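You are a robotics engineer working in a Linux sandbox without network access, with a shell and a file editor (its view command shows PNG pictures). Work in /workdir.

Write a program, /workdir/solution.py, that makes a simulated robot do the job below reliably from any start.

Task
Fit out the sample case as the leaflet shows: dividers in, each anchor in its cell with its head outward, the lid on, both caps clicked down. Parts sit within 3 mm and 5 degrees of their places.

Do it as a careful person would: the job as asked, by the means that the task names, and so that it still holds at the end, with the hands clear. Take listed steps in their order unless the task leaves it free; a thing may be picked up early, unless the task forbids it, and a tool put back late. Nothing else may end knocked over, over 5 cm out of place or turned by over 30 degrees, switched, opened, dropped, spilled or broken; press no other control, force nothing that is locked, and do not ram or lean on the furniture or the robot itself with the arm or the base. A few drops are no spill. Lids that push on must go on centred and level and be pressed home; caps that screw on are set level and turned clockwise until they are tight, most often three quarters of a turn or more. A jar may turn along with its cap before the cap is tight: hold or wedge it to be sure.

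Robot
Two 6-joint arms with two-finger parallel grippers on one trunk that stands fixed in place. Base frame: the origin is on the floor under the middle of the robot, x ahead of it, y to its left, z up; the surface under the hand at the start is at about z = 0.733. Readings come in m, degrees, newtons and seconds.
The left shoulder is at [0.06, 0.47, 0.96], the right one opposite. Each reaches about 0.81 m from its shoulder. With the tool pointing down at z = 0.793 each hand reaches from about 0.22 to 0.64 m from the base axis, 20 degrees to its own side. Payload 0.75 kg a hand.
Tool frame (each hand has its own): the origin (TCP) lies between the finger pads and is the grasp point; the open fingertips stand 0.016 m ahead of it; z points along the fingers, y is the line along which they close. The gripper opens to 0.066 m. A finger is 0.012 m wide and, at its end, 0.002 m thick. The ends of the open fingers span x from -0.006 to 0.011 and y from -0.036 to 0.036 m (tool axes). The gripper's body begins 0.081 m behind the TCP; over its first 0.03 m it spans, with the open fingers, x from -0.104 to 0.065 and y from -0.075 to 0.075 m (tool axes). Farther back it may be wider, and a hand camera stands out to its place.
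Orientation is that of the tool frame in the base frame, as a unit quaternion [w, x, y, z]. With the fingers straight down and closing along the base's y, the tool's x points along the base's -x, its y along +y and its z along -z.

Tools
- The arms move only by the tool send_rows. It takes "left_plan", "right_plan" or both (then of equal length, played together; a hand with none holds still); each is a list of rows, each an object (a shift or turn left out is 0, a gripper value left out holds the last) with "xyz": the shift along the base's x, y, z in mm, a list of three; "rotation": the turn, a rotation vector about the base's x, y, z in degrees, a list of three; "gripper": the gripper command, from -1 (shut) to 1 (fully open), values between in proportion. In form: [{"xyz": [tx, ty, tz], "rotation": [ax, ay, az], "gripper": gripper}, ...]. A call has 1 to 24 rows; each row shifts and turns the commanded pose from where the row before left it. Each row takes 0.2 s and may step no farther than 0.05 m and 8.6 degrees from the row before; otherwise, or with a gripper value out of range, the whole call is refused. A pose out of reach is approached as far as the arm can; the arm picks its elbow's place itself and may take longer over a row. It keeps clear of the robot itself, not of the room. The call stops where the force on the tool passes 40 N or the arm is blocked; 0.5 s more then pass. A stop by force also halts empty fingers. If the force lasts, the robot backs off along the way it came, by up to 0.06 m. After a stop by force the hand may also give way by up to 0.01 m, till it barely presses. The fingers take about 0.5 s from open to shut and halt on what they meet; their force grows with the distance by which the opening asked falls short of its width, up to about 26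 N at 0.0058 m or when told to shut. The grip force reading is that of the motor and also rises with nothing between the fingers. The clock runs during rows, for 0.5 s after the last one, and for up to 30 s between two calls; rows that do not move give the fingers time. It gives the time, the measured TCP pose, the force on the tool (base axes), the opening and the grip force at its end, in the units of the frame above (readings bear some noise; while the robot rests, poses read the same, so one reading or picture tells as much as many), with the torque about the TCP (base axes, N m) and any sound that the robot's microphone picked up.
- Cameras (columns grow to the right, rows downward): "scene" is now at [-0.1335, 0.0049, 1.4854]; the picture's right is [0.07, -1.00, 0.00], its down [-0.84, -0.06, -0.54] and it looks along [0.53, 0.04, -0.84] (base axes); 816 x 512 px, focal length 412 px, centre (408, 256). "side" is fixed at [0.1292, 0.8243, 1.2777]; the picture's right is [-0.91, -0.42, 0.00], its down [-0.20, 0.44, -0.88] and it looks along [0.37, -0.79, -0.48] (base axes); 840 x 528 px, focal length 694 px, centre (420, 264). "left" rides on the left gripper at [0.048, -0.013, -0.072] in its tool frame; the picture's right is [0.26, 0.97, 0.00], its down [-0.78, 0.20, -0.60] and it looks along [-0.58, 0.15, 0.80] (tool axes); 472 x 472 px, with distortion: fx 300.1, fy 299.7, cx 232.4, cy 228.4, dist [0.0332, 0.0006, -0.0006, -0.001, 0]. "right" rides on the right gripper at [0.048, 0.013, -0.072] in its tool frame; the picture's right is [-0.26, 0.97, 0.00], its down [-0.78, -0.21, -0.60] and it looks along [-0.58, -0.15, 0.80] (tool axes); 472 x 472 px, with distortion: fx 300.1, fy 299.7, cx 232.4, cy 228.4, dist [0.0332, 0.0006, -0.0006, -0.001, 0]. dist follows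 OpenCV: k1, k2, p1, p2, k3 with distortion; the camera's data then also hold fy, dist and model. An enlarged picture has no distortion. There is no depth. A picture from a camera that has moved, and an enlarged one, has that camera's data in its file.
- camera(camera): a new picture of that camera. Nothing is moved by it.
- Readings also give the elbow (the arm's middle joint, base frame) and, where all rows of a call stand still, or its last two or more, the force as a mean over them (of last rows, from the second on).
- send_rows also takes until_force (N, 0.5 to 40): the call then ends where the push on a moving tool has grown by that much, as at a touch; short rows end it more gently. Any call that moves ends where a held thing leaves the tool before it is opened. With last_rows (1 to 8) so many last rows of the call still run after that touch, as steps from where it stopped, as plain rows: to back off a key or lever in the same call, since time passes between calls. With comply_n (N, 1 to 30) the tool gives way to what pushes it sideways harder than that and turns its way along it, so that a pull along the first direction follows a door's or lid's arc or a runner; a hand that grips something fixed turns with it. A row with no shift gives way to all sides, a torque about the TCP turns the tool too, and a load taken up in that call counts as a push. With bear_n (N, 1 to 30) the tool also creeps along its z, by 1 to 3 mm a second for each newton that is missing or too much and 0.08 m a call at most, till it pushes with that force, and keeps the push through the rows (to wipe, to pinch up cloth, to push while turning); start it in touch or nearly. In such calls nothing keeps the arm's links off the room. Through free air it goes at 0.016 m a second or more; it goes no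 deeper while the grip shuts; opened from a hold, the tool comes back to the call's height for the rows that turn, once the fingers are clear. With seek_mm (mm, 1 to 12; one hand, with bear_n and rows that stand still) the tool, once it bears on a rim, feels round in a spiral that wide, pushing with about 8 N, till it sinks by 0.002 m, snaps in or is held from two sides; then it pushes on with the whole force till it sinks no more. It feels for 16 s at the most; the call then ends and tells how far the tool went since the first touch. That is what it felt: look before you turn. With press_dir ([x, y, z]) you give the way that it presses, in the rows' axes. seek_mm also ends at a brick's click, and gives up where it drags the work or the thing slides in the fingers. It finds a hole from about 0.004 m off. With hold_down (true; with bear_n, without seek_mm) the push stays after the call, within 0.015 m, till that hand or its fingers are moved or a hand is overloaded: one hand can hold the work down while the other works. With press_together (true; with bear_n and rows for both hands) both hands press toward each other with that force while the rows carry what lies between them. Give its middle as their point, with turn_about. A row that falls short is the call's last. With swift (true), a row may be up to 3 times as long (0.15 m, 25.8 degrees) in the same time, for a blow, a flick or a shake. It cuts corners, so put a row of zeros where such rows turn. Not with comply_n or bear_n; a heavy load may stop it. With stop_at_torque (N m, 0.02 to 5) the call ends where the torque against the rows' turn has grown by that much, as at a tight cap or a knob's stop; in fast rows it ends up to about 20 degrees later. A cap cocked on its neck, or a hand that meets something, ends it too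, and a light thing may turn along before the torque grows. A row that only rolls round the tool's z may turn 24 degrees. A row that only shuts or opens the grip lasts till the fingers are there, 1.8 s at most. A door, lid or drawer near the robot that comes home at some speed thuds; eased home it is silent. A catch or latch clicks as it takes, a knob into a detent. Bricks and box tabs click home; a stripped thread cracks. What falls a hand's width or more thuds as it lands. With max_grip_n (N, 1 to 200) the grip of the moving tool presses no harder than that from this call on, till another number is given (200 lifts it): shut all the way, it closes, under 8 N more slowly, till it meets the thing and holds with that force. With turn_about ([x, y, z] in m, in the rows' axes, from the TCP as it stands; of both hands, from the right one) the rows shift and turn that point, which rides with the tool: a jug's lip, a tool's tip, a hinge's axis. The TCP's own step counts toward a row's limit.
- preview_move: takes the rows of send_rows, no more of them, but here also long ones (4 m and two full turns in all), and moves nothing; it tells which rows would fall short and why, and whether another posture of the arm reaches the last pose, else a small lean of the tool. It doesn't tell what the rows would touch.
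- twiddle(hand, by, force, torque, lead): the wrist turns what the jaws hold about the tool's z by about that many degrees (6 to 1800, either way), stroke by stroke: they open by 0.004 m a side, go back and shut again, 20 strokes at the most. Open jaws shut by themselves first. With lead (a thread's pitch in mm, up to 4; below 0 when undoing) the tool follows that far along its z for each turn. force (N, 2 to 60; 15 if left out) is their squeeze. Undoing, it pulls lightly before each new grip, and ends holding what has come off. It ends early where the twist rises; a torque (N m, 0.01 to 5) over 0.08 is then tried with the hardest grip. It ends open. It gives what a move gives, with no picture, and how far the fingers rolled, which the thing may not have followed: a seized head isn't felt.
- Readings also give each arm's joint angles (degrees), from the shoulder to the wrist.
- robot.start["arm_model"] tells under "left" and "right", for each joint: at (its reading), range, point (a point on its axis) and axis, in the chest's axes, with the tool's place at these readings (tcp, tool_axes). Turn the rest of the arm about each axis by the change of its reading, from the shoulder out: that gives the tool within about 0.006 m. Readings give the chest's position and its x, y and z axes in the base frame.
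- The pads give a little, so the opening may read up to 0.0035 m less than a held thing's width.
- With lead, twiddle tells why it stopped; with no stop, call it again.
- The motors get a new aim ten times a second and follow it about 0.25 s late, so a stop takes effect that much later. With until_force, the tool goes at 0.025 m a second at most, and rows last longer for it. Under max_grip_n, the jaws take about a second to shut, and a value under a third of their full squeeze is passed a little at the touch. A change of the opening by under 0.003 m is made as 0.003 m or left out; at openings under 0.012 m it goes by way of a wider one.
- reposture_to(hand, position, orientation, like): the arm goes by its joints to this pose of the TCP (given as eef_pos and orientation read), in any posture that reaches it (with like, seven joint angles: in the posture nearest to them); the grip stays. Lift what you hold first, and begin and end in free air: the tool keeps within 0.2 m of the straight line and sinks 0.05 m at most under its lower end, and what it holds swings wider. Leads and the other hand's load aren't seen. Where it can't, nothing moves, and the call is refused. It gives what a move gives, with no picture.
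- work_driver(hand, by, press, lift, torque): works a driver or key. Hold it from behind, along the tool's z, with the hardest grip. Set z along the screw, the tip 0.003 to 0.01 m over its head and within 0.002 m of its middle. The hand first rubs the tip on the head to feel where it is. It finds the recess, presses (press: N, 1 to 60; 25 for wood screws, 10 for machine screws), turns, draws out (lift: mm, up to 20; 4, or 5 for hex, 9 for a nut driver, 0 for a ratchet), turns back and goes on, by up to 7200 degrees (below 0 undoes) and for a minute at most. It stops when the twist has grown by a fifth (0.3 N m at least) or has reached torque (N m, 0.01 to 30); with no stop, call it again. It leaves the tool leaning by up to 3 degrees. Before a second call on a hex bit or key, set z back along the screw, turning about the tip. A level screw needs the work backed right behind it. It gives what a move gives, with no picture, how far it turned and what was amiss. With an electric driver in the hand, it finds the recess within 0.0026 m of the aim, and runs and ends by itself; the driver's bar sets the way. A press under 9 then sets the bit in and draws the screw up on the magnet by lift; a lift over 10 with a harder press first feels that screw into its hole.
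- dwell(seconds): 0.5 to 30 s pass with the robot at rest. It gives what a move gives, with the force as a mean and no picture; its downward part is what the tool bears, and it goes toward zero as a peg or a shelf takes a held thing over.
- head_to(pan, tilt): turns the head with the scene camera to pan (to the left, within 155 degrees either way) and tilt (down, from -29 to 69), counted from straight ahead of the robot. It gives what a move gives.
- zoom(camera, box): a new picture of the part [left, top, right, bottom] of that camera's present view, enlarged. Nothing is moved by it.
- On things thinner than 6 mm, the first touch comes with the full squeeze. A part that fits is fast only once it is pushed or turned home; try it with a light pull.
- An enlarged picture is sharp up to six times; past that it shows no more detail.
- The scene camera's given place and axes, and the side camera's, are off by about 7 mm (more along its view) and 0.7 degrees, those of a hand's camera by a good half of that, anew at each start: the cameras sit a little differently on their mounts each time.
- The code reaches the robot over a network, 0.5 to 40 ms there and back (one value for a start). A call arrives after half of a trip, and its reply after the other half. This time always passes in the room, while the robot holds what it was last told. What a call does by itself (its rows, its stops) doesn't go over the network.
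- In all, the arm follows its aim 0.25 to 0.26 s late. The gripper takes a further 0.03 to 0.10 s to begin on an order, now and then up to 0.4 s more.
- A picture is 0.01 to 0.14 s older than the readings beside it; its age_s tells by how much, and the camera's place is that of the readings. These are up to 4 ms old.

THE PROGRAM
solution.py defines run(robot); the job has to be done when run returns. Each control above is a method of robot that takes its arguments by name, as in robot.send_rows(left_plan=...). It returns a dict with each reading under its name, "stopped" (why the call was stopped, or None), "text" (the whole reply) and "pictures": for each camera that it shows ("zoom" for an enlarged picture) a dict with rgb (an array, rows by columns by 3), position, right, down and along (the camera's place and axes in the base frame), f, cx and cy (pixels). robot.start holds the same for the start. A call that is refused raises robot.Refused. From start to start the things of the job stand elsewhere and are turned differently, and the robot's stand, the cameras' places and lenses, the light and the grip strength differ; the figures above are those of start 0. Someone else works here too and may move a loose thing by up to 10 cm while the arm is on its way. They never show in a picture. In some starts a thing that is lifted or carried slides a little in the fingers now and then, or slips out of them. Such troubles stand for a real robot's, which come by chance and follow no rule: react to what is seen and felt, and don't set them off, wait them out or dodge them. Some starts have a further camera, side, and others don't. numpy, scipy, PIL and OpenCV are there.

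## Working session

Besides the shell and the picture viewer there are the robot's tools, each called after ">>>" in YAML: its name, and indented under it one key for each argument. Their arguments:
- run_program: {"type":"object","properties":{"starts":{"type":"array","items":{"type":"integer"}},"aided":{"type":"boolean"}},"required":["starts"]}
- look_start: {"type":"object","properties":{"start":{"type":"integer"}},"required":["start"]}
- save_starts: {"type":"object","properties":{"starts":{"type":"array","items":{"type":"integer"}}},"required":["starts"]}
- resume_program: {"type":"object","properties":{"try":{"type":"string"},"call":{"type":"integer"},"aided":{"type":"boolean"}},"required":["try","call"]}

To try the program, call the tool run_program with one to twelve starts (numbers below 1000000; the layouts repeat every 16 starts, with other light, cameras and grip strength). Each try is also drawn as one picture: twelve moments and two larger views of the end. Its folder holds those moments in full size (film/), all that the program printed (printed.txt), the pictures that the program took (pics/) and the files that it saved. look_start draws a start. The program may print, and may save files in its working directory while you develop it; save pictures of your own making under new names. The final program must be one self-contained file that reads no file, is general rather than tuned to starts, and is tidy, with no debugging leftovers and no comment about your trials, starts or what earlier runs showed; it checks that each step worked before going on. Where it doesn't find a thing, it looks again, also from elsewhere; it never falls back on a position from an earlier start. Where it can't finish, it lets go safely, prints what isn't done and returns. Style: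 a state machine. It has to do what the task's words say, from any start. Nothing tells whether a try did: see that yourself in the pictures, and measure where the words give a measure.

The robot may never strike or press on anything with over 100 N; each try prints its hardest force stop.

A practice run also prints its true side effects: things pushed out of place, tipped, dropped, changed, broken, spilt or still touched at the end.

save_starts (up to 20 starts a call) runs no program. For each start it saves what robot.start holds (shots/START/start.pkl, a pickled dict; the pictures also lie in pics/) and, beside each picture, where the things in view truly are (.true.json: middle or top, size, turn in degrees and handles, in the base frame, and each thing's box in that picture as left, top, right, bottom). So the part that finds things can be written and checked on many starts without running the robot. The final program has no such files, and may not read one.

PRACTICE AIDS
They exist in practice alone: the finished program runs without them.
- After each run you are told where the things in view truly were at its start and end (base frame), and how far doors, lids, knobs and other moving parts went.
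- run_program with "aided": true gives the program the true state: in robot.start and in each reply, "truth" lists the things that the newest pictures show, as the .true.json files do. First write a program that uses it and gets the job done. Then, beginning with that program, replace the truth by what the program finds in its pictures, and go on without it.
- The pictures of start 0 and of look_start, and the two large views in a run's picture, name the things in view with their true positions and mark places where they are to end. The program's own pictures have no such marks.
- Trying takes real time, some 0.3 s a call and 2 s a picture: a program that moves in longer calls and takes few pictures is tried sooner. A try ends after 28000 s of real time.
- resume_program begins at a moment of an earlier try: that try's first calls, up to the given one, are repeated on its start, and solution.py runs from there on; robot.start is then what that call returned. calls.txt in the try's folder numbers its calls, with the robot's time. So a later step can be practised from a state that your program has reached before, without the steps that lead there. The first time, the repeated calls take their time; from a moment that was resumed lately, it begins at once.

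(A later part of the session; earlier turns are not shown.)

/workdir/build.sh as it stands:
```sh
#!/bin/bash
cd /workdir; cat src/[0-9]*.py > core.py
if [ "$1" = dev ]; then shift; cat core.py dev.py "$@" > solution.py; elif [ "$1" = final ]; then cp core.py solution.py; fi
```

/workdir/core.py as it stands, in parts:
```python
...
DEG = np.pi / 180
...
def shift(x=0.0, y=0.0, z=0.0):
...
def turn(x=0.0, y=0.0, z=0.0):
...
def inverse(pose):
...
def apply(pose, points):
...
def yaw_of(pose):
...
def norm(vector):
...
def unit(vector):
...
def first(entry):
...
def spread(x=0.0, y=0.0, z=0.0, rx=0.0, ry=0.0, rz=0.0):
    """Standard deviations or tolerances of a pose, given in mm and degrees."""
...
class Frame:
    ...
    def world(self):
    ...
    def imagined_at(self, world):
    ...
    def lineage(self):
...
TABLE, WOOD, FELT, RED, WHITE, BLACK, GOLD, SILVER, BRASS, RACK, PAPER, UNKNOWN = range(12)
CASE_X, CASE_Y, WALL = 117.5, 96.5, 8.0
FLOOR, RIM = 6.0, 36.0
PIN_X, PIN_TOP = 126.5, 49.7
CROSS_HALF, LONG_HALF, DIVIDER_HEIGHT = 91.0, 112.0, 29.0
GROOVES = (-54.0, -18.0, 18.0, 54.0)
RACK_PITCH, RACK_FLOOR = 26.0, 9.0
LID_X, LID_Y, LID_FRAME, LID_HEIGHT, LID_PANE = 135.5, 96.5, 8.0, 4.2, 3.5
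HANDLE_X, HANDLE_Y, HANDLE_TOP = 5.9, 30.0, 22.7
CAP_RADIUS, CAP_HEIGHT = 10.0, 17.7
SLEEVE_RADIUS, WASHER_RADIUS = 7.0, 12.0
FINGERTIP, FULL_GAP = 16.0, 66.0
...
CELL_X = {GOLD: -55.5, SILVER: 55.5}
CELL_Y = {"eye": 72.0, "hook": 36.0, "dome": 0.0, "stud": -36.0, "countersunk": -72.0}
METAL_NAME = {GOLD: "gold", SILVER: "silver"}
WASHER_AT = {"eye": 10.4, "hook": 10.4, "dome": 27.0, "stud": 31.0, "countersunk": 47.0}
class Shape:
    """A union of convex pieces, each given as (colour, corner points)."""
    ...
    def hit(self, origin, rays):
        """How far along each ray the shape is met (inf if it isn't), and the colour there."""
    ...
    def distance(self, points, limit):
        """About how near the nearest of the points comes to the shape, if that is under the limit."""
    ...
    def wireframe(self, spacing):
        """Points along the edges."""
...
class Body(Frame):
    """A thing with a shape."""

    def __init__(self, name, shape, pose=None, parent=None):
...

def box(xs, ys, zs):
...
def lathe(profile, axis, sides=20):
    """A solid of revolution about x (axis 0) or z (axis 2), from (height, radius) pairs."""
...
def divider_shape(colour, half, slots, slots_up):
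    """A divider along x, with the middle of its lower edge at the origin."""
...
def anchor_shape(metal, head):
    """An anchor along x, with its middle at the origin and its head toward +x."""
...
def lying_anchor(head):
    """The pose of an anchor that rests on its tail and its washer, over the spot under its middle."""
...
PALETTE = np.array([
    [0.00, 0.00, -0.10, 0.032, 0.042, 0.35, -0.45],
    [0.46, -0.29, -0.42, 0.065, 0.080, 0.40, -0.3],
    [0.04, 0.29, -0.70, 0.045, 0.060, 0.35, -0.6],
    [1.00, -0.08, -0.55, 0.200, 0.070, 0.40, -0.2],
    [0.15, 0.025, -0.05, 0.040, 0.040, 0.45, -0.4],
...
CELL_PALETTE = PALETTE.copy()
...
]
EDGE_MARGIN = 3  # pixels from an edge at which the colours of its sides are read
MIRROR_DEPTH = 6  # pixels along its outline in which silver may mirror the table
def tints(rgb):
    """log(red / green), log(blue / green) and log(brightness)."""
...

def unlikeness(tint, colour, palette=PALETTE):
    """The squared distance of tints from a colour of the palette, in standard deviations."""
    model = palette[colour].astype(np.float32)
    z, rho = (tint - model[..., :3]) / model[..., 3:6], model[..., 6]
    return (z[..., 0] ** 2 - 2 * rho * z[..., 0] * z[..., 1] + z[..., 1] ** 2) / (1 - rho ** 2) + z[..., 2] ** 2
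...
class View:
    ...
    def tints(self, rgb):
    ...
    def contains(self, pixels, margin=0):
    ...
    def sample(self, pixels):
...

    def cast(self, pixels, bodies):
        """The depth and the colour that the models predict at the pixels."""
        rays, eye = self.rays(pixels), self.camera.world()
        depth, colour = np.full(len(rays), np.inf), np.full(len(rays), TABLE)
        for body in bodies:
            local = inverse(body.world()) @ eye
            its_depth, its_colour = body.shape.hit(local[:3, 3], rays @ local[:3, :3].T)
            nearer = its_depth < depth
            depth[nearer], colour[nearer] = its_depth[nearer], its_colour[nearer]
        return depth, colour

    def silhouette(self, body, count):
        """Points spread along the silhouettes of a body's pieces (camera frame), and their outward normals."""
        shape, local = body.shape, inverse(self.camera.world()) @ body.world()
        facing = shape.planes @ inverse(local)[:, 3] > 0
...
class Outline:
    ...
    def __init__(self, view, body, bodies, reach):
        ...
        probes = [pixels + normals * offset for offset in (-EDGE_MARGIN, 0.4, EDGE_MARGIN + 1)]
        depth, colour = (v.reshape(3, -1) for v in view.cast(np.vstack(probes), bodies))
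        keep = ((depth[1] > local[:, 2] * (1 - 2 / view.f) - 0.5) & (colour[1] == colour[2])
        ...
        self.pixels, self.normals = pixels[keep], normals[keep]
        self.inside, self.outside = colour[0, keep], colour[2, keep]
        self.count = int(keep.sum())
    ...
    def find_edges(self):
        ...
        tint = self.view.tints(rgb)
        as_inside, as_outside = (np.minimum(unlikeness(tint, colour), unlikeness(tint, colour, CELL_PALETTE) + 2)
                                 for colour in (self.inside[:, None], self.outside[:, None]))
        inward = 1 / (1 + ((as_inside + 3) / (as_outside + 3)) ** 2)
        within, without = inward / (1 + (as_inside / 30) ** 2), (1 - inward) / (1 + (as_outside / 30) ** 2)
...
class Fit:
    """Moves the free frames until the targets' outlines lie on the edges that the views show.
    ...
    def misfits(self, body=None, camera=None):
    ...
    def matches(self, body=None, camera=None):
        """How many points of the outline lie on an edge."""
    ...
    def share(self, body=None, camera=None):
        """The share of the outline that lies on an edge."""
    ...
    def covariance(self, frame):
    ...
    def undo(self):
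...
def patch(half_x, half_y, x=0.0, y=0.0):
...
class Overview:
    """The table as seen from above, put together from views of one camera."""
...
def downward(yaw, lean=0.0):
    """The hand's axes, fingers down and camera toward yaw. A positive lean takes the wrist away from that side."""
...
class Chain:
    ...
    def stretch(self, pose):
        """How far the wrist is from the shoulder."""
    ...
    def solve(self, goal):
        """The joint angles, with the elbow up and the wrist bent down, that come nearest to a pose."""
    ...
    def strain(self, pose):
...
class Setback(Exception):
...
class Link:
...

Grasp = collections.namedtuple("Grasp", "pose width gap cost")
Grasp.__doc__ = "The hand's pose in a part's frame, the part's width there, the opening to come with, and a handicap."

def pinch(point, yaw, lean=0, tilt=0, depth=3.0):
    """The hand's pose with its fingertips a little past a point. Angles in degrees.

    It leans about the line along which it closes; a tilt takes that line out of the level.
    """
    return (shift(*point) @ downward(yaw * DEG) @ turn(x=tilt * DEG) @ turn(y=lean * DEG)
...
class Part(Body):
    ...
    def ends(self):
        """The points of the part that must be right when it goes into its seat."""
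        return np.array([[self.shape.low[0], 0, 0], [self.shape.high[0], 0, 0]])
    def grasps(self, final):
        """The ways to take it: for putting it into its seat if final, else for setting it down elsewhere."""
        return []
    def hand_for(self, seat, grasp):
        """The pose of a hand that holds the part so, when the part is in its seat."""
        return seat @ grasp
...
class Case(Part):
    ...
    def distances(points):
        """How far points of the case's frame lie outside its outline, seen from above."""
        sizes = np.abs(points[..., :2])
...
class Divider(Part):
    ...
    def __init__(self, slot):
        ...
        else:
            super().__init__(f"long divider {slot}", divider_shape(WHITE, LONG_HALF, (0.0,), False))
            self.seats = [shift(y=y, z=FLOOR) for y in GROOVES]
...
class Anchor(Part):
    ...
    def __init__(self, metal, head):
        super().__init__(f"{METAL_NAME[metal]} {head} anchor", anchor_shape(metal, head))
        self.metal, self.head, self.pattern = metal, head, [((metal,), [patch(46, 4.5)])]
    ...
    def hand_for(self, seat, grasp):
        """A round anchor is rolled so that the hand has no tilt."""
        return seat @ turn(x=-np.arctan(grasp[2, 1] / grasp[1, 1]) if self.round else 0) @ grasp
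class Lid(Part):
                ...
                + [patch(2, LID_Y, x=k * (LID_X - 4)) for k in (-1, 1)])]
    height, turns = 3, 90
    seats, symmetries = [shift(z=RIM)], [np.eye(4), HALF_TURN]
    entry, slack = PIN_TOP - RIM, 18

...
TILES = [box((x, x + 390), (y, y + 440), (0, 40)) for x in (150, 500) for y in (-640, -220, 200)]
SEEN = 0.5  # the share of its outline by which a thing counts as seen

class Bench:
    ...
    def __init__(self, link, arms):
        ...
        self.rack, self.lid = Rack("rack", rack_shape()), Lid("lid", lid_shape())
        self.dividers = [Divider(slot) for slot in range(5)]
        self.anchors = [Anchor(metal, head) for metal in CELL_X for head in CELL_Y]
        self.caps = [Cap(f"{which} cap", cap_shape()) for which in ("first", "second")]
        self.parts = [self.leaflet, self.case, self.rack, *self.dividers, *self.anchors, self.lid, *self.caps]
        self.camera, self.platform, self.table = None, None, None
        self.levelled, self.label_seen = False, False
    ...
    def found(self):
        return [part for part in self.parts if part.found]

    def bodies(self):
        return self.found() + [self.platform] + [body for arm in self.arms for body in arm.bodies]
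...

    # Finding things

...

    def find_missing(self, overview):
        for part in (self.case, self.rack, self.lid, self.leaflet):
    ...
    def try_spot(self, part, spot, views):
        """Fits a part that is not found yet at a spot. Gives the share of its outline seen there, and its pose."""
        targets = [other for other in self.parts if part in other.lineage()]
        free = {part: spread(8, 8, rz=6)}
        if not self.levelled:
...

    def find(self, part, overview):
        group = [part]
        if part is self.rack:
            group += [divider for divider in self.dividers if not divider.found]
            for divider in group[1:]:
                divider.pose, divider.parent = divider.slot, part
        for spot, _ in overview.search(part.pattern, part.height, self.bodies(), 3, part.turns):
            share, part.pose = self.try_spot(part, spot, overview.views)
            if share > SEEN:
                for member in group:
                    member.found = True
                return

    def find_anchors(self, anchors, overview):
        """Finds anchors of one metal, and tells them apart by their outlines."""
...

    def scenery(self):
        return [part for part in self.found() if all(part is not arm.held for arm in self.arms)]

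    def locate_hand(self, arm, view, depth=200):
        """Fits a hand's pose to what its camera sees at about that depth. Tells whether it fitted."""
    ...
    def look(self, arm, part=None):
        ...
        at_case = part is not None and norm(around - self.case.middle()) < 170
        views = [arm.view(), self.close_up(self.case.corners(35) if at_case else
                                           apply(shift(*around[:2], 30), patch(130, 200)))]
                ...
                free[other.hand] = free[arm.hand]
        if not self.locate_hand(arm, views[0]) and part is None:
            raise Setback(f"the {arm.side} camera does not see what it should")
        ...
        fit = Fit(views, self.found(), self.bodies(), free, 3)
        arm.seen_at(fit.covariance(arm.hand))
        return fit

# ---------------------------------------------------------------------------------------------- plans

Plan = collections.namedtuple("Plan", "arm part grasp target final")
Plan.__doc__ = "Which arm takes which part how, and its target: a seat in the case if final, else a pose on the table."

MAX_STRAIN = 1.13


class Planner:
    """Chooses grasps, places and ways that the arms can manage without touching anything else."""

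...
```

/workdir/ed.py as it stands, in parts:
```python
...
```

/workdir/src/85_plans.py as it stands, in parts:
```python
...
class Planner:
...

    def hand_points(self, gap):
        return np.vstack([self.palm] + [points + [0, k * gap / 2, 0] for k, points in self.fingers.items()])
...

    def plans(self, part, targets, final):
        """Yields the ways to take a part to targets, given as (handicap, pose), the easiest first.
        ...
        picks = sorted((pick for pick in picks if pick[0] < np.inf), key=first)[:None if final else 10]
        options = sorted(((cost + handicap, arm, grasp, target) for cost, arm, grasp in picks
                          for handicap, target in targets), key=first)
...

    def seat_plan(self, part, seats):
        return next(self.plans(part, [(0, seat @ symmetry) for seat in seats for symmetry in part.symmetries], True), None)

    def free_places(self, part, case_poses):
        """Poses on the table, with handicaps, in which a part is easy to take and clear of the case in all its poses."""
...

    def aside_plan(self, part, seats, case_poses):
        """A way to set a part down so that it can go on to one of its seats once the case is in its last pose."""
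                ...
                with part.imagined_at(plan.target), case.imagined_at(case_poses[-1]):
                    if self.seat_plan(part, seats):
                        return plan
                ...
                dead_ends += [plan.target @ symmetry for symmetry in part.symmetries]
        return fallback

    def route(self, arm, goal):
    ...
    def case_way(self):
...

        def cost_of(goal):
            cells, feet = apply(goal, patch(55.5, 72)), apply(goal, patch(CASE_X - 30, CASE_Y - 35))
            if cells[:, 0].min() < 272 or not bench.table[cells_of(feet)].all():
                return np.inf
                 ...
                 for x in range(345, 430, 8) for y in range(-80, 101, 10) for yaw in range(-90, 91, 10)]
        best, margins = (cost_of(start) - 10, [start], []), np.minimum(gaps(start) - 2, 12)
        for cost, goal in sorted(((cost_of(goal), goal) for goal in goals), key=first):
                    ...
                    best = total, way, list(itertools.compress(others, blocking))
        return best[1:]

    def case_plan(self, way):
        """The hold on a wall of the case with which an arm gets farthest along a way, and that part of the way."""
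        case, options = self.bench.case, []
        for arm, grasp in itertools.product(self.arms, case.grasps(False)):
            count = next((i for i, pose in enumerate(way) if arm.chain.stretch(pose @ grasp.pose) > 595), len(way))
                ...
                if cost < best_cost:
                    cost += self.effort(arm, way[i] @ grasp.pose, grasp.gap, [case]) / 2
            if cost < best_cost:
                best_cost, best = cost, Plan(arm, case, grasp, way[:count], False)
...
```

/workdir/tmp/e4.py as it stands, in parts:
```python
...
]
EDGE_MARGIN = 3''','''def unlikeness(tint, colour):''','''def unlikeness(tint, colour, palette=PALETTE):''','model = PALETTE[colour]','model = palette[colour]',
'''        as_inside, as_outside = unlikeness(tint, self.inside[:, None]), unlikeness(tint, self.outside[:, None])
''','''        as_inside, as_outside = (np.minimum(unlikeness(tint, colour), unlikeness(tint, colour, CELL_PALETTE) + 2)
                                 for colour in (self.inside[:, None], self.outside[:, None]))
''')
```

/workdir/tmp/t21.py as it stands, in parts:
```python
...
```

```bash
cd /workdir && cat > tmp/e.py <<'E'
from ed import sub
sub('20','''    """A thing with a shape."""
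''','''    """A thing with a shape, and perhaps with a pane, the shape of a part that can be seen through."""

    pane = None
''')
sub('30','EDGE_MARGIN = 3 ','''# The lid's pane lays a grey veil over what is behind it.
PANE_PALETTE = PALETTE.copy()
PANE_PALETTE[[TABLE, WOOD, FELT, RED, WHITE, GOLD, SILVER, BRASS, RACK]] = [
    [0.03, 0.08, -0.25, 0.045, 0.045, 0.25, -0.3],
    [0.20, 0.02, -0.38, 0.050, 0.050, 0.22, -0.5],
    [0.09, 0.10, -0.52, 0.030, 0.045, 0.18, -0.5],
    [0.43, 0.04, -0.20, 0.120, 0.045, 0.25, 0.0],
    [0.08, 0.08, -0.10, 0.030, 0.045, 0.35, -0.5],
    [0.18, -0.05, -0.05, 0.040, 0.055, 0.25, -0.5],
    [0.03, 0.12, 0.20, 0.040, 0.055, 0.30, -0.5],
    [0.27, -0.20, -0.30, 0.060, 0.150, 0.25, -0.5],
    [0.20, 0.00, -0.35, 0.050, 0.055, 0.25, -0.5],
]
EDGE_MARGIN = 3 ''',
('def unlikeness','    z, rho ='),'''def unlikeness(tint, colour):
    """The squared distance of tints from a row of a palette, in standard deviations."""
    model = colour.astype(np.float32)
''',
('    def cast(self','    def silhouette'),'''    def cast(self, pixels, bodies):
        """The depth and the colour that the models predict at the pixels, and whether that lies behind a pane."""
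        rays, eye = self.rays(pixels), self.camera.world()
        depth, colour, pane_depth = np.full(len(rays), np.inf), np.full(len(rays), TABLE), np.inf
        for body in bodies:
            local = inverse(body.world()) @ eye
            its_depth, its_colour = body.shape.hit(local[:3, 3], rays @ local[:3, :3].T)
            nearer = its_depth < depth
            depth[nearer], colour[nearer] = its_depth[nearer], its_colour[nearer]
            if body.pane:
                pane_depth = body.pane.hit(local[:3, 3], rays @ local[:3, :3].T)[0]
        return depth, colour, pane_depth < depth

''',
'depth, colour = (v.reshape(3, -1)','depth, colour, veiled = (v.reshape(3, -1)',
'self.inside, self.outside = colour[0, keep], colour[2, keep]','self.colours, self.veiled = colour[::2, keep, None], veiled[::2, keep, None, None]',
('        as_inside, as_outside = (np','        inward = 1'),'''        plain, in_cell = (unlikeness(tint, np.where(self.veiled, PANE_PALETTE[self.colours], palette[self.colours]))
                          for palette in (PALETTE, CELL_PALETTE))
        as_inside, as_outside = np.minimum(plain, in_cell + 2)
''')
sub('40','unlikeness(tint, colour)','unlikeness(tint, PALETTE[colour])')
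sub('70','''    height, turns = 3, 90
''','''    height, turns = 3, 90
    pane = Shape([(UNKNOWN, box((0.5 - LID_X, LID_X - 0.5), (0.5 - LID_Y, LID_Y - 0.5), (0.5, LID_PANE - 0.1)))])
''')
E
./py tmp/e.py && ./build.sh && ./py tmp/t21.py; cat > tmp/t23.py <<'E'
from core import *; from mock import Mock
np.set_printoptions(precision=1,suppress=True,linewidth=200)
for n,xy in ((0,(708,198)),(2,(712,140)),(4,(755,363)),(0,(631,25)),(10,(629,-29)),(14,(615,-18))):
    m=Mock(n); link=Link(m); b=m.b; b.arms=[Arm(link,s) for s in ('left','right')]; b.table=m.table; b.platform=m.extra[0]; p=Planner(b)
    x=min(b.parts,key=lambda q:norm(q.middle()[:2]-xy)); c0=b.case.pose; way,bl=p.case_way(); b.case.pose=way[-1]
    print(n,x.name,x.middle(),yaw_of(x.pose)/DEG,'leaflet',b.leaflet.pose[:2,3],yaw_of(b.leaflet.pose)/DEG,'case',c0[:2,3],[q.name for q in bl])
    o=sorted([(a.chain.strain(x.pose@g.pose),a,g) for a in b.arms for g in x.grasps(False)],key=first)[:3]
    for s,a,g in o:
        H=x.pose@g.pose; pts=apply(H,p.hand_points(g.gap)); print('   %.2f'%s,a.side,np.arcsin(H[2,:2])/DEG,int(a.chain.stretch(H)),a.chain.solve(H)/DEG,'%.1f'%p.effort(a,H,g.gap,[x]),[(q.name,round(d)) for q in b.scenery() if q is not x and (d:=q.shape.distance(apply(inverse(q.world()),pts),8))<8],pts[:len(p.palm),2].min().round())
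    pl=p.aside_plan(x,x.seats,[b.case.pose]); print('   ',pl and pl.target[:2,3])
E
./py tmp/t23.py
```

```text
020_start3 0.0 481
020_start1 0.7242798353909465 243
020_start6 0.8105726872246696 227
020_start5 0.9927007299270073 137
0 gold dome anchor [708.2 197.5  10.2] -52.017881127348325 leaflet [708.4 -95.6] -1.9191417780136528 case [490.6 -75. ] ['gold hook anchor', 'gold stud anchor', 'silver hook anchor', 'silver dome anchor', 'first cap']
   1.17 left [ 33.2 -27.9] 551 [ 23.4  62.1  60.1 -14.   12.1 156. ] inf [('silver stud anchor', 2)] 0.0
   1.20 left [-45.8 -15. ] 603 [ 12.2  81.6  19.8  48.4  55.4 -54.6] inf [] 14.0
   1.21 left [-30.4  35.9] 549 [ 26.1  62.5  60.9 -56.9  12.1  15.4] inf [('silver stud anchor', -1)] 6.0
    None
2 gold countersunk anchor [712.5 140.1   9.6] 81.52026457703043 leaflet [ 784.9 -148.4] -5.455513199025999 case [ 574.2 -130.6] ['gold hook anchor', 'gold stud anchor', 'silver dome anchor', 'first cap']
   1.16 left [-16.3  35.9] 601 [ 23.6  77.   25.3  19.3  40.4 -94.2] inf [('silver stud anchor', 5)] 20.0
   1.16 left [ 16.3 -35.9] 601 [22.6 77.5 24.7 20.3 40.7 84.3] inf [('silver stud anchor', 6)] 17.0
   1.20 left [  6.7 -35.9] 604 [ 26.8  79.2  19.4  -1.8  44.6 104.2] inf [('silver stud anchor', 4)] 24.0
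    None
4 gold dome anchor [755.2 362.7  10.2] -124.50651685913357 leaflet [765.4  71.7] -7.543594297822683 case [560.  -29.9] ['gold hook anchor', 'silver dome anchor', 'first cap', 'second cap']
   1.15 left [ 6.8 27.9] 600 [   8.    74.    26.8    5.2   50.6 -114.9] inf [] 40.0
   1.19 left [  3.8 -35.9] 603 [ 2.1 78.  21.4 26.6 53.6 48. ] inf [] 27.0
   1.20 left [ -6.8 -27.9] 604 [ 7.  77.5 19.5  5.6 54.6 64.3] inf [] 41.0
    None
0 second cap [631.5  24.6   8.8] -2.534126074081777 leaflet [708.4 -95.6] -1.9191417780136528 case [490.6 -75. ] ['gold hook anchor', 'gold stud anchor', 'silver hook anchor', 'silver dome anchor', 'first cap']
   1.15 left [35. -0.] 600 [  39.1   75.6   26.4   -5.5   43.2 -170.7] inf [('silver hook anchor', 4)] 20.0
   1.15 right [-53.  -0.] 600 [ 44.6  79.6  25.9 -32.   26.4  39.7] inf [] 11.0
   1.17 left [35. -0.] 601 [ 35.9  76.7  24.1   9.4  45.  163.7] inf [('silver hook anchor', 4)] 20.0
    None
10 first cap [629.3 -29.1   8.8] 8.864824545686707 leaflet [735.5  46.1] -4.293360491177513 case [486.2   1.5] ['gold stud anchor', 'second cap']
   1.16 right [35.  0.] 601 [ 34.4  76.4  24.9  15.4  46.3 153.1] inf [] 20.0
   1.18 right [-45.  -0.] 602 [ 30.5  79.2  22.4  37.   46.8 -56.6] inf [] 25.0
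   1.20 right [-35.   0.] 603 [37.6 78.3 19.8  1.  47.  -1.8] inf [] 42.0
    None
14 first cap [615.5 -18.4   8.8] 12.871718749966565 leaflet [670.9 -89.4] 3.5525575346628555 case [443.7  20. ] ['silver dome anchor', 'second cap']
   1.17 right [-35.  -0.] 601 [ 41.3  76.3  23.9 -10.7  46.1  18.5] inf [] 42.0
   1.18 right [-45.  -0.] 602 [ 31.3  78.9  23.   38.8  48.4 -60.2] inf [] 25.0
   1.23 right [-53.  -0.] 606 [ 49.7  90.2   4.1 -48.   57.5  68.3] inf [] 11.0
    None
```

```bash
cd /workdir && for s in 1 6; do grep -B2 -E 'SEAT' runs/020_start$s/printed.txt | grep look | cut -c10-120; done; grep -A26 'SEAT gold dome' runs/020_start1/printed.txt | cut -c1-150
```

```text
 look l case 0.99 0.96 0.93 0.99 0.98 0.95 dh [-0.2 -0.6  0.1  0.1  0.1 -0.2]
 look r cross divider 0.95 0.96 0.95 0.97 0.00 1.00 dh [ 1.  -0.6 -0.1  0.2 -0.2 -0.4]
 look r long divider 1 0.98 0.97 0.96 1.00 0.99 0.97 dh [ 0.   0.3 -0.6  0.1 -0.1 -0.2]
 look r long divider 2 0.96 0.96 0.95 0.99 0.99 1.00 dh [ 0.4  0.5  0.9 -0.5 -0.3 -0. ]
 look r long divider 3 0.96 0.96 0.96 0.99 0.99 1.00 dh [ 0.4  0.   0.2  0.1 -0.1 -0. ]
 look r long divider 4 0.98 0.97 0.96 0.99 0.99 0.98 dh [ 0.3 -0.1  0.7 -0.6 -0.1 -0. ]
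 look l gold eye anchor 0.95 0.97 0.95 0.92 0.82 0.67 dh [ 0.1 -0.1 -0.3  0.1 -0.1  0.1]
 look l gold hook anchor 0.94 0.96 0.94 0.92 0.89 0.89 dh [-0.2 -0.1  0.1 -0.1  0.  -0. ]
 look l gold dome anchor 0.95 0.97 0.94 0.97 0.93 0.78 dh [ 0.5 -0.1 -0.1 -0.   0.1  0.1]
 look l gold stud anchor 0.86 0.96 0.91 0.84 1.00 0.79 dh [-0.   0.2  0.1 -0.1 -0.1 -0.1]
 look l gold countersunk anchor 0.94 0.96 0.90 1.00 1.00 0.95 dh [-0.7  0.6  1.2  0.4  0.4  0.2]
 look l silver eye anchor 0.86 0.94 0.93 0.87 0.72 0.68 dh [ 0.2  0.  -0.2  0.3  0.1  0.1]
 look l silver hook anchor 0.87 0.93 0.92 0.84 0.85 0.67 dh [ 0.5 -0.2  0.3 -0.  -0.1 -0.1]
 look l silver dome anchor 0.89 0.95 0.89 0.88 1.00 0.78 dh [ 0.2 -0.1 -0.2  0.3  0.2 -0. ]
 look l silver stud anchor 0.90 0.95 0.85 0.93 0.96 0.80 dh [ 0.5 -0.3 -0.2  0.1  0.2  0.1]
 look l silver countersunk anchor 0.97 0.96 0.86 1.00 1.00 0.83 dh [-1.  -0.7  2.5  0.5  0.5  0.3]
 look l case 0.95 0.96 0.91 0.94 0.98 0.94 dh [-0.7 -0.1  0.7  0.1  0.6 -0. ]
 look r cross divider 0.94 0.97 0.96 0.98 0.00 0.99 dh [ 0.2 -1.1  0.3  0.  -0.  -0.4]
 look r long divider 1 0.95 0.96 0.96 0.99 0.99 0.99 dh [ 0.  -0.1 -0.3  0.4  0.1  0.1]
 look r long divider 2 0.95 0.95 0.94 0.98 1.00 0.95 dh [ 0.1  0.1  0.4 -0.2 -0.1 -0. ]
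 look r long divider 3 0.97 0.97 0.96 0.99 0.99 1.00 dh [-0.4 -0.2 -0.3  0.3 -0.2 -0. ]
 look l gold hook anchor 0.95 0.95 0.95 0.87 0.85 0.88 dh [ 0.1  0.  -0.1 -0.1 -0.1  0.1]
 look l gold dome anchor 0.94 0.95 0.93 0.93 0.97 0.76 dh [ 0.  -0.   0.1  0.  -0.   0. ]
 look l gold stud anchor 0.93 0.95 0.92 0.94 0.95 0.79 dh [-0.  -0.3 -0.  -0.1  0.   0.1]
 look l gold countersunk anchor 0.96 0.94 0.92 1.00 1.00 0.95 dh [-0.3 -0.2 -0.1 -0.   0.  -0. ]
 look l silver eye anchor 0.95 0.95 0.93 0.98 0.91 0.52 dh [ 0.4  0.1 -0.1 -0.   0.2  0. ]
 look l silver hook anchor 0.88 0.95 0.93 0.88 0.98 0.73 dh [ 0.1 -0.2  0.3  0.1 -0.3  0.1]
 look l silver dome anchor 0.84 0.89 0.87 0.92 1.00 0.78 dh [-0.3 -0.4  0.   0.2  0.1 -0.1]
 look l silver stud anchor 0.96 0.93 0.91 1.00 0.95 0.77 dh [-0.2 -0.1  0.1 -0.1  0.   0.1]
 look l silver countersunk anchor 0.96 0.94 0.89 1.00 1.00 0.75 dh [-0.3 -0.1 -0.   0.   0.1  0.1]
 499  625 SEAT gold dome anchor left
 500  629   go [382.  77.  82.] miss [ 0.8 -1.6 -0.2  0.  -0.   0.1]
 503  641   go [685. 428.  54.] miss [-1.2  0.3  0.5 -0.2  0.2 -0. ]
 505  641 look l gold dome anchor 0.97 0.95 0.00 0.99 0.99 0.00 dh [ 0.4  0.3 -0.2  0.   0.2 -0.1]
 506  644   go [684. 429.  22.] miss [ 0.8  0.5  2.6  0.2 -0.2 -0.3]
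 507  645   go [684. 429.  22.] miss [ 0.4  0.3  2.1 -0.  -0.1  0.1]
 508  646   go [684. 429.  22.] miss [ 0.6  0.5  1.8  0.  -0.1  0. ]
 509  648   go [684. 429.  22.] miss [-0.5  1.4 -0.6  0.2  0.2 -0. ]
 511  648 look l gold dome anchor 0.97 0.94 0.00 0.97 1.00 0.00 dh [-0.2 -0.2 -0.2 -0.1 -0.2  0.1]
 512  649   go [684. 429.  22.] miss [-1.   0.8 -0.7  0.2  0.1  0.3]
 513  651   go [684. 429.  22.] miss [0.3 0.2 0.7 0.  0.1 0.2]
 515  651 look l gold dome anchor 0.97 0.94 0.00 0.96 1.00 0.00 dh [-0.  -0.   0.1 -0.1 -0.2 -0. ]
 516  652   gap 0 -> 13.3 30.3
 517  654   go [684. 429.  47.] miss [-2.   0.1 -5.9 -0.   0.7  0. ]
 518  656   go [682. 429.  93.] miss [ 0.2  0.6 -5.4  0.2  0.4  0.1]
 521  667   go [344.  92.  72.] miss [1.2 2.  1.9 0.2 0.3 0. ]
 524  667 look l gold dome anchor 0.95 0.97 0.95 0.99 1.00 0.93 dh [-0.   0.  -0.1  0.3  0.1  0. ] grip [ 0.   0.1 -0.5 -0.1  0.4 -0.1]
 525  671   go [344.  92.  65.] miss [0.1 1.  0.9 0.3 0.5 0.1]
 528  671 look l gold dome anchor 0.95 0.97 0.95 0.98 1.00 0.98 dh [-0.2  0.1 -0.1 -0.   0.1 -0. ] grip [ 0.1  0.1 -0.5 -0.3  0.2 -0.1]
 531  671 look l gold dome anchor 0.95 0.97 0.95 0.98 1.00 0.96 dh [ 0.  0. -0.  0.  0. -0.] grip [ 0.1  0.1 -0.5 -0.4  0.2 -0.1]
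 532  677   go [344.  92.  40.] miss [-0.1  0.6  1.   0.2  0.2  0.1]
 533  678   go [344.  92.  40.] miss [-0.6  1.4 -1.1  0.4  0.3  0.1]
 534  679   go [344.  92.  40.] miss [-0.2  0.9 -0.9  0.3  0.2 -0.1]
 535  681   go [344.  92.  40.] miss [ 0.2  0.5 -0.4  0.1  0.1 -0.1]
 538  681 look l gold dome anchor 0.98 0.97 0.95 0.99 0.97 0.96 dh [-0.4  0.2  0.2 -0.  -0.2  0.1] grip [ 0.2  0.2 -0.6 -0.4  0.4 -0.3]
 538  681 X before [-0.6 -0.1 11.  -0.6 -0.5 10.8]
 538  681 TRUE gold dome anchor [-56.   0.  27.] 97 seen [-56.1  -0.3  27.1] -179.8
```

```bash
cd /workdir && cp -r src tmp/src_020 && cat > src/70_parts.py <<'E'
# ---------------------------------------------------------------------------------------------- parts

HALF_TURN = turn(z=np.pi)
QUARTER_TURNS = [turn(z=k * np.pi / 2) for k in range(4)]
ANY_COLOUR = range(WOOD, PAPER)

Grasp = collections.namedtuple("Grasp", "pose width gap cost")
Grasp.__doc__ = "The hand's pose in a part's frame, the part's width there, the opening to come with, and a handicap."


def pinch(point, yaw, lean=0, tilt=0, depth=3.0):
    """The hand's pose with its fingertips a little past a point. Angles in degrees.

    It leans about the line along which it closes; a tilt takes that line out of the level.
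    """
    return (shift(*point) @ downward(yaw * DEG) @ turn(x=tilt * DEG) @ turn(y=lean * DEG)
            @ shift(z=depth) @ inverse(PINCH))


class Part(Body):
    """A thing on the table. Its pose counts only while it is found, and so is the thing that it lies in.

    pattern, height and turns tell how to search an overview for it, and lies how it may rest on a spot found so.
    seats are the poses in the case in which it is where it belongs; entry is the height over a seat at which it
    begins to go in, and slack how far the fingers open to leave it there.
    play is how far a look may correct its pose, and perches are the ways in which it may have stuck over its seat.
    """

    pattern, height, turns, lies = None, 0, 36, [np.eye(4)]
    seats, symmetries, entry, slack = [], [np.eye(4)], 0, 14
    play, perches = spread(0.5, 0.5, rz=0.5), []

    def __init__(self, name, shape):
        super().__init__(name, shape)
        self.found = False
        self.bounds = Shape([(UNKNOWN, box(*zip(shape.low, shape.high)))]).wireframe(15)

    def known(self):
        return all(frame.found for frame in self.lineage() if isinstance(frame, Part))

    def middle(self):
        return apply(self.world(), (self.shape.low + self.shape.high) / 2)

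    def corners(self, margin=0.0):
        return apply(self.world(), box(*zip(self.shape.low - margin, self.shape.high + margin)))

    def ends(self):
        """The points of the part that must be right when it goes into its seat."""
        return np.array([[self.shape.low[0], 0, 0], [self.shape.high[0], 0, 0]])

    def miss(self, seat):
        """How far the ends of a part that lies in the case are from their places in a seat."""
        return min((apply(self.pose, self.ends()) - apply(seat @ symmetry, self.ends())
                    for symmetry in self.symmetries), key=norm)

    def sits_in(self, seat):
        return isinstance(self.parent, Case) and self.found and np.abs(self.miss(seat)).max() < 2.6

    def seated(self):
        return any(self.sits_in(seat) for seat in self.seats)

    def grasps(self, final):
        """The ways to take it: for putting it into its seat if final, else for setting it down elsewhere."""
        return []

    def hand_for(self, seat, grasp):
        """The pose of a hand that holds the part so, when the part is in its seat."""
        return seat @ grasp


class Leaflet(Part):
    pattern = [(ANY_COLOUR, [patch(222, 40)])]
    lies = [turn(z=k * np.pi / 2) @ shift(x=-40) for k in (-1, 1)]


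class Case(Part):
    pattern, height, lies = [((FELT,), [patch(CASE_X - 14, CASE_Y - 14)])], 21, QUARTER_TURNS

    def grasps(self, final):
        spots = [((x, k * (CASE_Y - WALL / 2)), 0) for x in (-80, -50, -20, 20, 50, 80) for k in (-1, 1)]
        spots += [((k * (CASE_X - WALL / 2), y), 90) for y in (-66, -38, 38, 66) for k in (-1, 1)]
        return [Grasp(pinch((*point, RIM - depth), yaw + flip, lean), WALL, gap, abs(lean) / 100 + cost)
                for point, yaw in spots for flip in (0, 180) for lean in (0, -12, 12, -25, 25, -38)
                for depth, gap, cost in ((15, 26, 0), (5, 18, 1.5))]

    @staticmethod
    def distances(points):
        """How far points of the case's frame lie outside its outline, seen from above."""
        sizes = np.abs(points[..., :2])
        return np.minimum(*[np.linalg.norm(np.maximum(sizes - half, 0), axis=-1)
                            for half in ([CASE_X, CASE_Y], [PIN_X + 9, 12])])


class Rack(Part):
    pattern = [((RED,), [patch(CROSS_HALF, 9, y=-52)]), ((WHITE,), [patch(LONG_HALF, 48, y=13)])]
    height, lies = 22, QUARTER_TURNS


class Divider(Part):
    symmetries, entry = [np.eye(4), HALF_TURN], RIM - FLOOR
    play = spread(0.5, 0.1, rx=0.3, rz=0.05)

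    def __init__(self, rack, slot):
        self.cross = slot == 0
        if self.cross:
            super().__init__("cross divider", divider_shape(RED, CROSS_HALF, GROOVES, True))
            self.seats = [shift(z=FLOOR) @ turn(z=np.pi / 2)]
        else:
            super().__init__(f"long divider {slot}", divider_shape(WHITE, LONG_HALF, (0.0,), False))
            self.seats = [shift(y=y, z=FLOOR) for y in GROOVES]
        self.pose, self.parent, self.found = shift(y=RACK_PITCH * (slot - 2), z=RACK_FLOOR), rack, True
        self.perches = [shift(z=(a + b) / 2) @ turn(y=(a - b) / (2 * self.shape.high[0]))
                        for a, b in itertools.product((0, 8, 16, 24), repeat=2)]

    def grasps(self, final):
        return [Grasp(pinch((x, 0, DIVIDER_HEIGHT - 11), yaw, lean), 3, 17, abs(lean) / 60 + abs(x) / 100)
                for x in ((0, -36, 36) if self.cross else (-20, 20, -40, 40))
                for yaw in (0, 180) for lean in (0, -10, 10, -20, 20, -30)]


class Anchor(Part):
    height, turns = 10, 24
    entry, slack = RIM - FLOOR, 3.2
    perches = [shift(y=y, z=z) @ turn(y=k * z / 60) for y in (-4, 4) for z, k in ((0, 0), (10, -1), (10, 1))]

    def __init__(self, metal, head):
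        super().__init__(f"{METAL_NAME[metal]} {head} anchor", anchor_shape(metal, head))
        self.metal, self.pattern = metal, [((metal,), [patch(46, 4.5)])]
        self.round, self.waist = head not in ("eye", "hook"), min(0, WASHER_AT[head] - 21)
        self.lies = [lying_anchor(head), HALF_TURN @ lying_anchor(head)]
        self.seats = [shift(CELL_X[metal], CELL_Y[head], FLOOR) @ self.lies[CELL_X[metal] < 0]]

    def sits_in(self, seat):
        return isinstance(self.parent, Case) and self.found and np.all(np.abs(self.miss(seat)) < [9, 13, 5])

    def off_centre(self):
        """How far it lies from the middle of its cell, along the cell and across it."""
        return self.miss(self.seats[0]).mean(axis=0)[:2]

    def grasps(self, final):
        leans = (0, -9, 9, -17, 17, -24, 24, -32) if final else range(-54, 37, 6)
        tilts = range(-42, 43, 6) if not final else (0, -15, 15, -28, 28) if self.round else (0,)
        return [Grasp(pinch((self.waist, 0, 0), yaw, lean, tilt, 3.5 - abs(tilt) / 30), 2 * SLEEVE_RADIUS,
                      30 - abs(tilt) / 4, abs(lean) / 100 + abs(tilt) / 30)
                for yaw in (0, 180) for lean in leans for tilt in tilts]

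    def touches(self):
        """The ways to put the fingertips on top of it."""
        return [Grasp(pinch((self.waist, 0, SLEEVE_RADIUS + 5 * np.sin(abs(lean) * DEG)), yaw, lean, depth=0),
                      0, 0, abs(lean) / 40) for yaw in (0, 180) for lean in (0, -9, 9, -17, 17, -24, 24, -32)]

    def hand_for(self, seat, grasp):
        """A round anchor is rolled so that the hand has no tilt."""
        return seat @ turn(x=-np.arctan(grasp[2, 1] / grasp[1, 1]) if self.round else 0) @ grasp


class Lid(Part):
    pattern = [((RED,), [patch(LID_X, 2, y=k * (LID_Y - 4)) for k in (-1, 1)]
                + [patch(2, LID_Y, x=k * (LID_X - 4)) for k in (-1, 1)])]
    height, turns = 3, 90
    pane = Shape([(UNKNOWN, box((0.5 - LID_X, LID_X - 0.5), (0.5 - LID_Y, LID_Y - 0.5), (0.5, LID_PANE - 0.1)))])
    seats, symmetries, entry, slack = [shift(z=RIM)], [np.eye(4), HALF_TURN], PIN_TOP - RIM, 18
    perches = [shift(z=(a + b) / 2) @ turn(y=(a - b) / (2 * PIN_X))
               for a, b in itertools.product((0, PIN_TOP - RIM), repeat=2)]

    def grasps(self, final):
        ways = [(90, 2 * HANDLE_X, 32, 0), (0, 2 * HANDLE_Y, FULL_GAP, 1)]
        return [Grasp(pinch((0, 0, HANDLE_TOP - 9), yaw + flip, lean), width, gap, cost + abs(lean) / 60)
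                for yaw, width, gap, cost in ways for flip in (0, 180) for lean in range(-48, 37, 6)]


class Cap(Part):
    pattern, height, turns = [((BLACK,), [lathe([(0, 8)], 2)])], 10, 1
    seats = [shift(x=k * PIN_X, z=RIM + LID_PANE) for k in (-1, 1)]
    symmetries, entry = [turn(z=yaw * DEG) for yaw in range(0, 360, 30)], PIN_TOP - RIM - LID_PANE
    play, perches = spread(0.5, 0.5), [shift(z=z) for z in (0, 5, 10)]

    def ends(self):
        return np.array([[0, 0, 0], [0, 0, 10]])

    def sits_in(self, seat):
        return isinstance(self.parent, Case) and self.found and np.all(np.abs(self.miss(seat)) < [3.5, 3.5, 9])

    def grasps(self, final):
        return [Grasp(pinch((0, 0, 10), yaw, lean), 2 * CAP_RADIUS, 36, abs(lean) / 50)
                for yaw in range(0, 360, 15) for lean in ((0, -12, 12, -24) if final else range(-55, 41, 5))]

    def touches(self):
        """The ways to put the fingertips on top of it."""
        return [Grasp(pinch((0, 0, CAP_HEIGHT), yaw, lean, depth=0), 0, 0, abs(lean) / 15)
                for yaw in range(0, 360, 15) for lean in (0, -10, 10, -20, 20)]


E
cat > tmp/e.py <<'E'
from ed import sub
sub('80','Divider(slot)','Divider(self.rack, slot)',
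'''        self.parts = [self.leaflet, self.case, self.rack, *self.dividers, *self.anchors, self.lid, *self.caps]
''','''        self.kit = [*self.dividers, *self.anchors, self.lid, *self.caps]
        self.parts = [self.leaflet, self.case, self.rack, *self.kit]
''',
'if part.found]\n\n    def bodies','''if part.known()]

    def scenery(self):
        return [part for part in self.found() if all(part is not arm.held for arm in self.arms)]

    def group(self, part):
        """A part and what lies in it."""
        return [other for other in self.parts if other is part or other.found and other.parent is part]

    def free_seats(self, part):
        return [seat for seat in part.seats
                if not any(type(other) is type(part) and other.sits_in(seat) for other in self.kit if other is not part)]

    def bodies''',
('    # Finding things','    def find_missing'),'''    def case_views(self, arms):
        """Close-ups of the case by the head's camera and by those of parked arms."""
        views = [self.close_up(self.case.corners(35))]
        self.follow(self.case, views[0])
        for arm in arms:
            arm.update()
            view = arm.view(apply(self.case.world(), box((-135, 135), (-100, 100), (0, 70))))
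            if self.locate_hand(arm, view, 600):
                views.append(view)
        return views

    # Finding things

    def survey(self):
        """Looks over the whole table with the head's camera."""
        overview = Overview([self.close_up(tile) for tile in TILES], self.table)
        self.confirm([part for part in self.scenery() if part.parent is None], overview.views)
        self.find_missing(overview)
        self.confirm([part for part in self.scenery() if part.parent is self.rack], overview.views)

    def confirm(self, parts, views):
        """Forgets the things that should be in sight and are not."""
        for part in parts:
            fit = Fit(views, self.group(part), self.bodies(), {part: part.play * 4}, 4)
            if len(fit.misfits()) > 20 and fit.share() < SEEN:
                fit.undo()
                part.found = False

    def inspect(self):
        """Looks into the case from three sides: at its label, at what should be there, and for what has gone missing."""
        views = self.case_views(self.arms)
        hands = {view.camera.parent: HAND_PLAY for view in views[1:]}
        Fit(views, self.scenery(), self.bodies(), {self.case: self.case.play, **hands}, 3)
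        if not any(anchor.seated() for anchor in self.anchors):
            self.read_label(views)
        for part in self.kit:
            if part.found and part.parent is self.case:
                fit = self.refit(part, part, views, part.play * 6, [])
                part.found = len(fit.misfits()) < 20 or fit.share() > SEEN
        for part in self.kit:
            if not part.found:
                self.find_in_case(part, views)

    def read_label(self, views):
        """Turns the case's frame, if need be, so that the label is on its -y wall."""
        votes = 0
        for side, view in itertools.product((-1, 1), views):
            spots = apply(self.case.world(), box(range(-50, 51, 4), [side * CASE_Y], (12, 15, 22, 25)))
            local = apply(inverse(view.camera.world()), spots)
            pixels = view.pixels(local)
            seen = view.contains(pixels, 2) & (np.abs(view.cast(pixels, self.bodies())[0] - local[:, 2]) < 1)
            facing = side * unit((inverse(self.case.world()) @ view.camera.world())[:3, 3] - [0, side * CASE_Y, 0])[1]
            if seen.sum() > 30 and facing > 0.2:
                red = view.tints(view.sample(pixels[None, seen]))[0, :, :2].sum(axis=1) > 0.5
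                votes += side * facing * np.clip(red.mean() / 0.25 - 1, -1, 2)
        self.label_seen = self.label_seen or abs(votes) > 0.1
        if votes > 0.1:
            for part in self.parts:
                if part.parent is self.case:
                    part.pose = HALF_TURN @ part.pose
            self.case.pose = self.case.pose @ HALF_TURN

    def find_in_case(self, part, views):
        results = [(0.6, None)]
        for seat in self.free_seats(part):
            part.pose, part.parent, part.found = seat, self.case, True
            fit = self.refit(part, part, views, spread(3, 3, 4, 3, 3, 2), part.perches)
            results.append((fit.share() * (fit.matches() > 25), part.pose))
        pose = max(results, key=first)[1]
        part.found = pose is not None
        if part.found:
            part.pose = pose

''',
'''        targets = [other for other in self.parts if part in other.lineage()]
        free = {part''','''        targets, free = self.group(part), {part''',
('    def find(self, part','    def find_anchors'),'''    def find(self, part, overview):
        """Seeks a part by its own colours, and then as anything that covers as much of the table."""
        plan = [apply(inverse(part.world()), member.corners()) * [1, 1, 0] for member in self.group(part)]
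        for pattern in (part.pattern, [(ANY_COLOUR, plan)]):
            for spot, _ in overview.search(pattern, part.height, self.bodies(), 3, part.turns):
                share, part.pose = self.try_spot(part, spot, overview.views)
                if share > SEEN:
                    part.found = True
                    self.label_seen &= part is not self.case or any(anchor.seated() for anchor in self.anchors)
                    return

''',
('    def scenery(self):\n        return [part for part in self.found() if all(part is not arm.held for arm in self.arms)]\n\n    def locate_hand','    def locate_hand'),'',
('        views = [arm.view(), self.close_up(self.case','        if not self.locate_hand(arm, views[0])'),'''        views = [arm.view()] + (self.case_views([other for other in self.arms if other is not arm]) if at_case else
                                [self.close_up(apply(shift(*around[:2], 30), patch(130, 200)))])
        free = {other: other.play for other in self.scenery()}
        free.update({view.camera.parent: HAND_PLAY for view in views if view.camera is not self.camera})
''',
'SEEN = 0.5 ','HAND_PLAY = spread(2, 2, 2, 0.6, 0.6, 0.6)\nSEEN = 0.5 ',
'''        arm.seen_at(fit.covariance(arm.hand))
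        return fit
''','''        arm.seen_at(fit.covariance(arm.hand))
        return fit

    def search(self, arm):
        """Looks for missing things with the camera of a hand."""
        view = arm.view()
        self.locate_hand(arm, view)
        overview = Overview([view])
        self.table = overview.table = overview.table | self.table
        self.find_missing(overview)


''')
sub('85',('    def plans(self','        options = sorted('),'''    def picks(self, part, grasps):
        """The arms and grasps with which a part can be had, each after its cost, the cheapest first."""
        for arm in self.arms:
            if arm.held is part:
                return [(0, arm, arm.plan.grasp._replace(pose=inverse(part.world()) @ arm.hand.pose))]
        picks = [(grasp.cost + self.effort(arm, part.world() @ grasp.pose, grasp.gap, [part]), arm, grasp)
                 for arm, grasp in itertools.product(self.free_arms(), grasps)]
        return sorted((pick for pick in picks if pick[0] < np.inf), key=first)

    def plans(self, part, targets, final):
        """Yields the ways to take a part to targets, given as (handicap, pose), the easiest first.

        The poses are seats in the case if final, else they are counted from the table.
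        """
        picks = self.picks(part, part.grasps(final))[:None if final else 14]
''',
'''    def hand_points(''','''    def free_arms(self):
        return [arm for arm in self.arms if not arm.held]

    def hand_points(''',
('    def seat_plan','    def free_places'),'''    def seat_plan(self, part):
        targets = [(0, seat @ symmetry) for seat in self.bench.free_seats(part) for symmetry in part.symmetries]
        return next(self.plans(part, targets, True), None)

    def touch_plan(self, part):
        """A way to put the fingertips on a part that is in its seat."""
        for _, arm, grasp in self.picks(part, part.touches()):
            return Plan(arm, part, grasp, next(filter(part.sits_in, part.seats)), True)
        raise Setback(f"no hand reaches the {part.name}")

''',
'def aside_plan(self, part, seats, case_poses)','def aside_plan(self, part, case_poses)',
'self.seat_plan(part, seats)','self.seat_plan(part)',
'''        return fallback
''','''        if not fallback:
            raise Setback(f"no hand reaches the {part.name}")
        return fallback
''',
'def cost_of(goal):','def cost_of(goal, margin=0):',
'''patch(CASE_X - 30, CASE_Y - 35))
            if cells[:, 0].min() < 272 or''','''patch(CASE_X - 30 - margin, CASE_Y - 35 - margin))
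            if cells[:, 0].min() < 274 - margin or''',
'cost_of(start) - 10','cost_of(start, 12) - 12',
'itertools.product(self.arms, case.grasps(False))','itertools.product(self.free_arms(), case.grasps(False))',
'''                    cost += self.effort(arm, way[i] @ grasp.pose, grasp.gap, [case]) / 2
''','''                    with case.imagined_at(way[i]):
                        cost += self.effort(arm, way[i] @ grasp.pose, grasp.gap, [case]) / 2
''',
'''        return best



''','''        if not best:
            raise Setback("no hand reaches the case")
        return best


''') if 0 else None
E
sed -i 's/ if 0 else None$//' tmp/e.py; tail -c 60 src/85_plans.py | od -c | tail -4; head -3 src/88_work.py
```

```text
0000020   ,       w   a   y   [   :   c   o   u   n   t   ]   ,       F
0000040   a   l   s   e   )  \n                                   r   e
0000060   t   u   r   n       b   e   s   t  \n  \n  \n
0000074

# ------------------------------------------------------------------------------------------- handling
```

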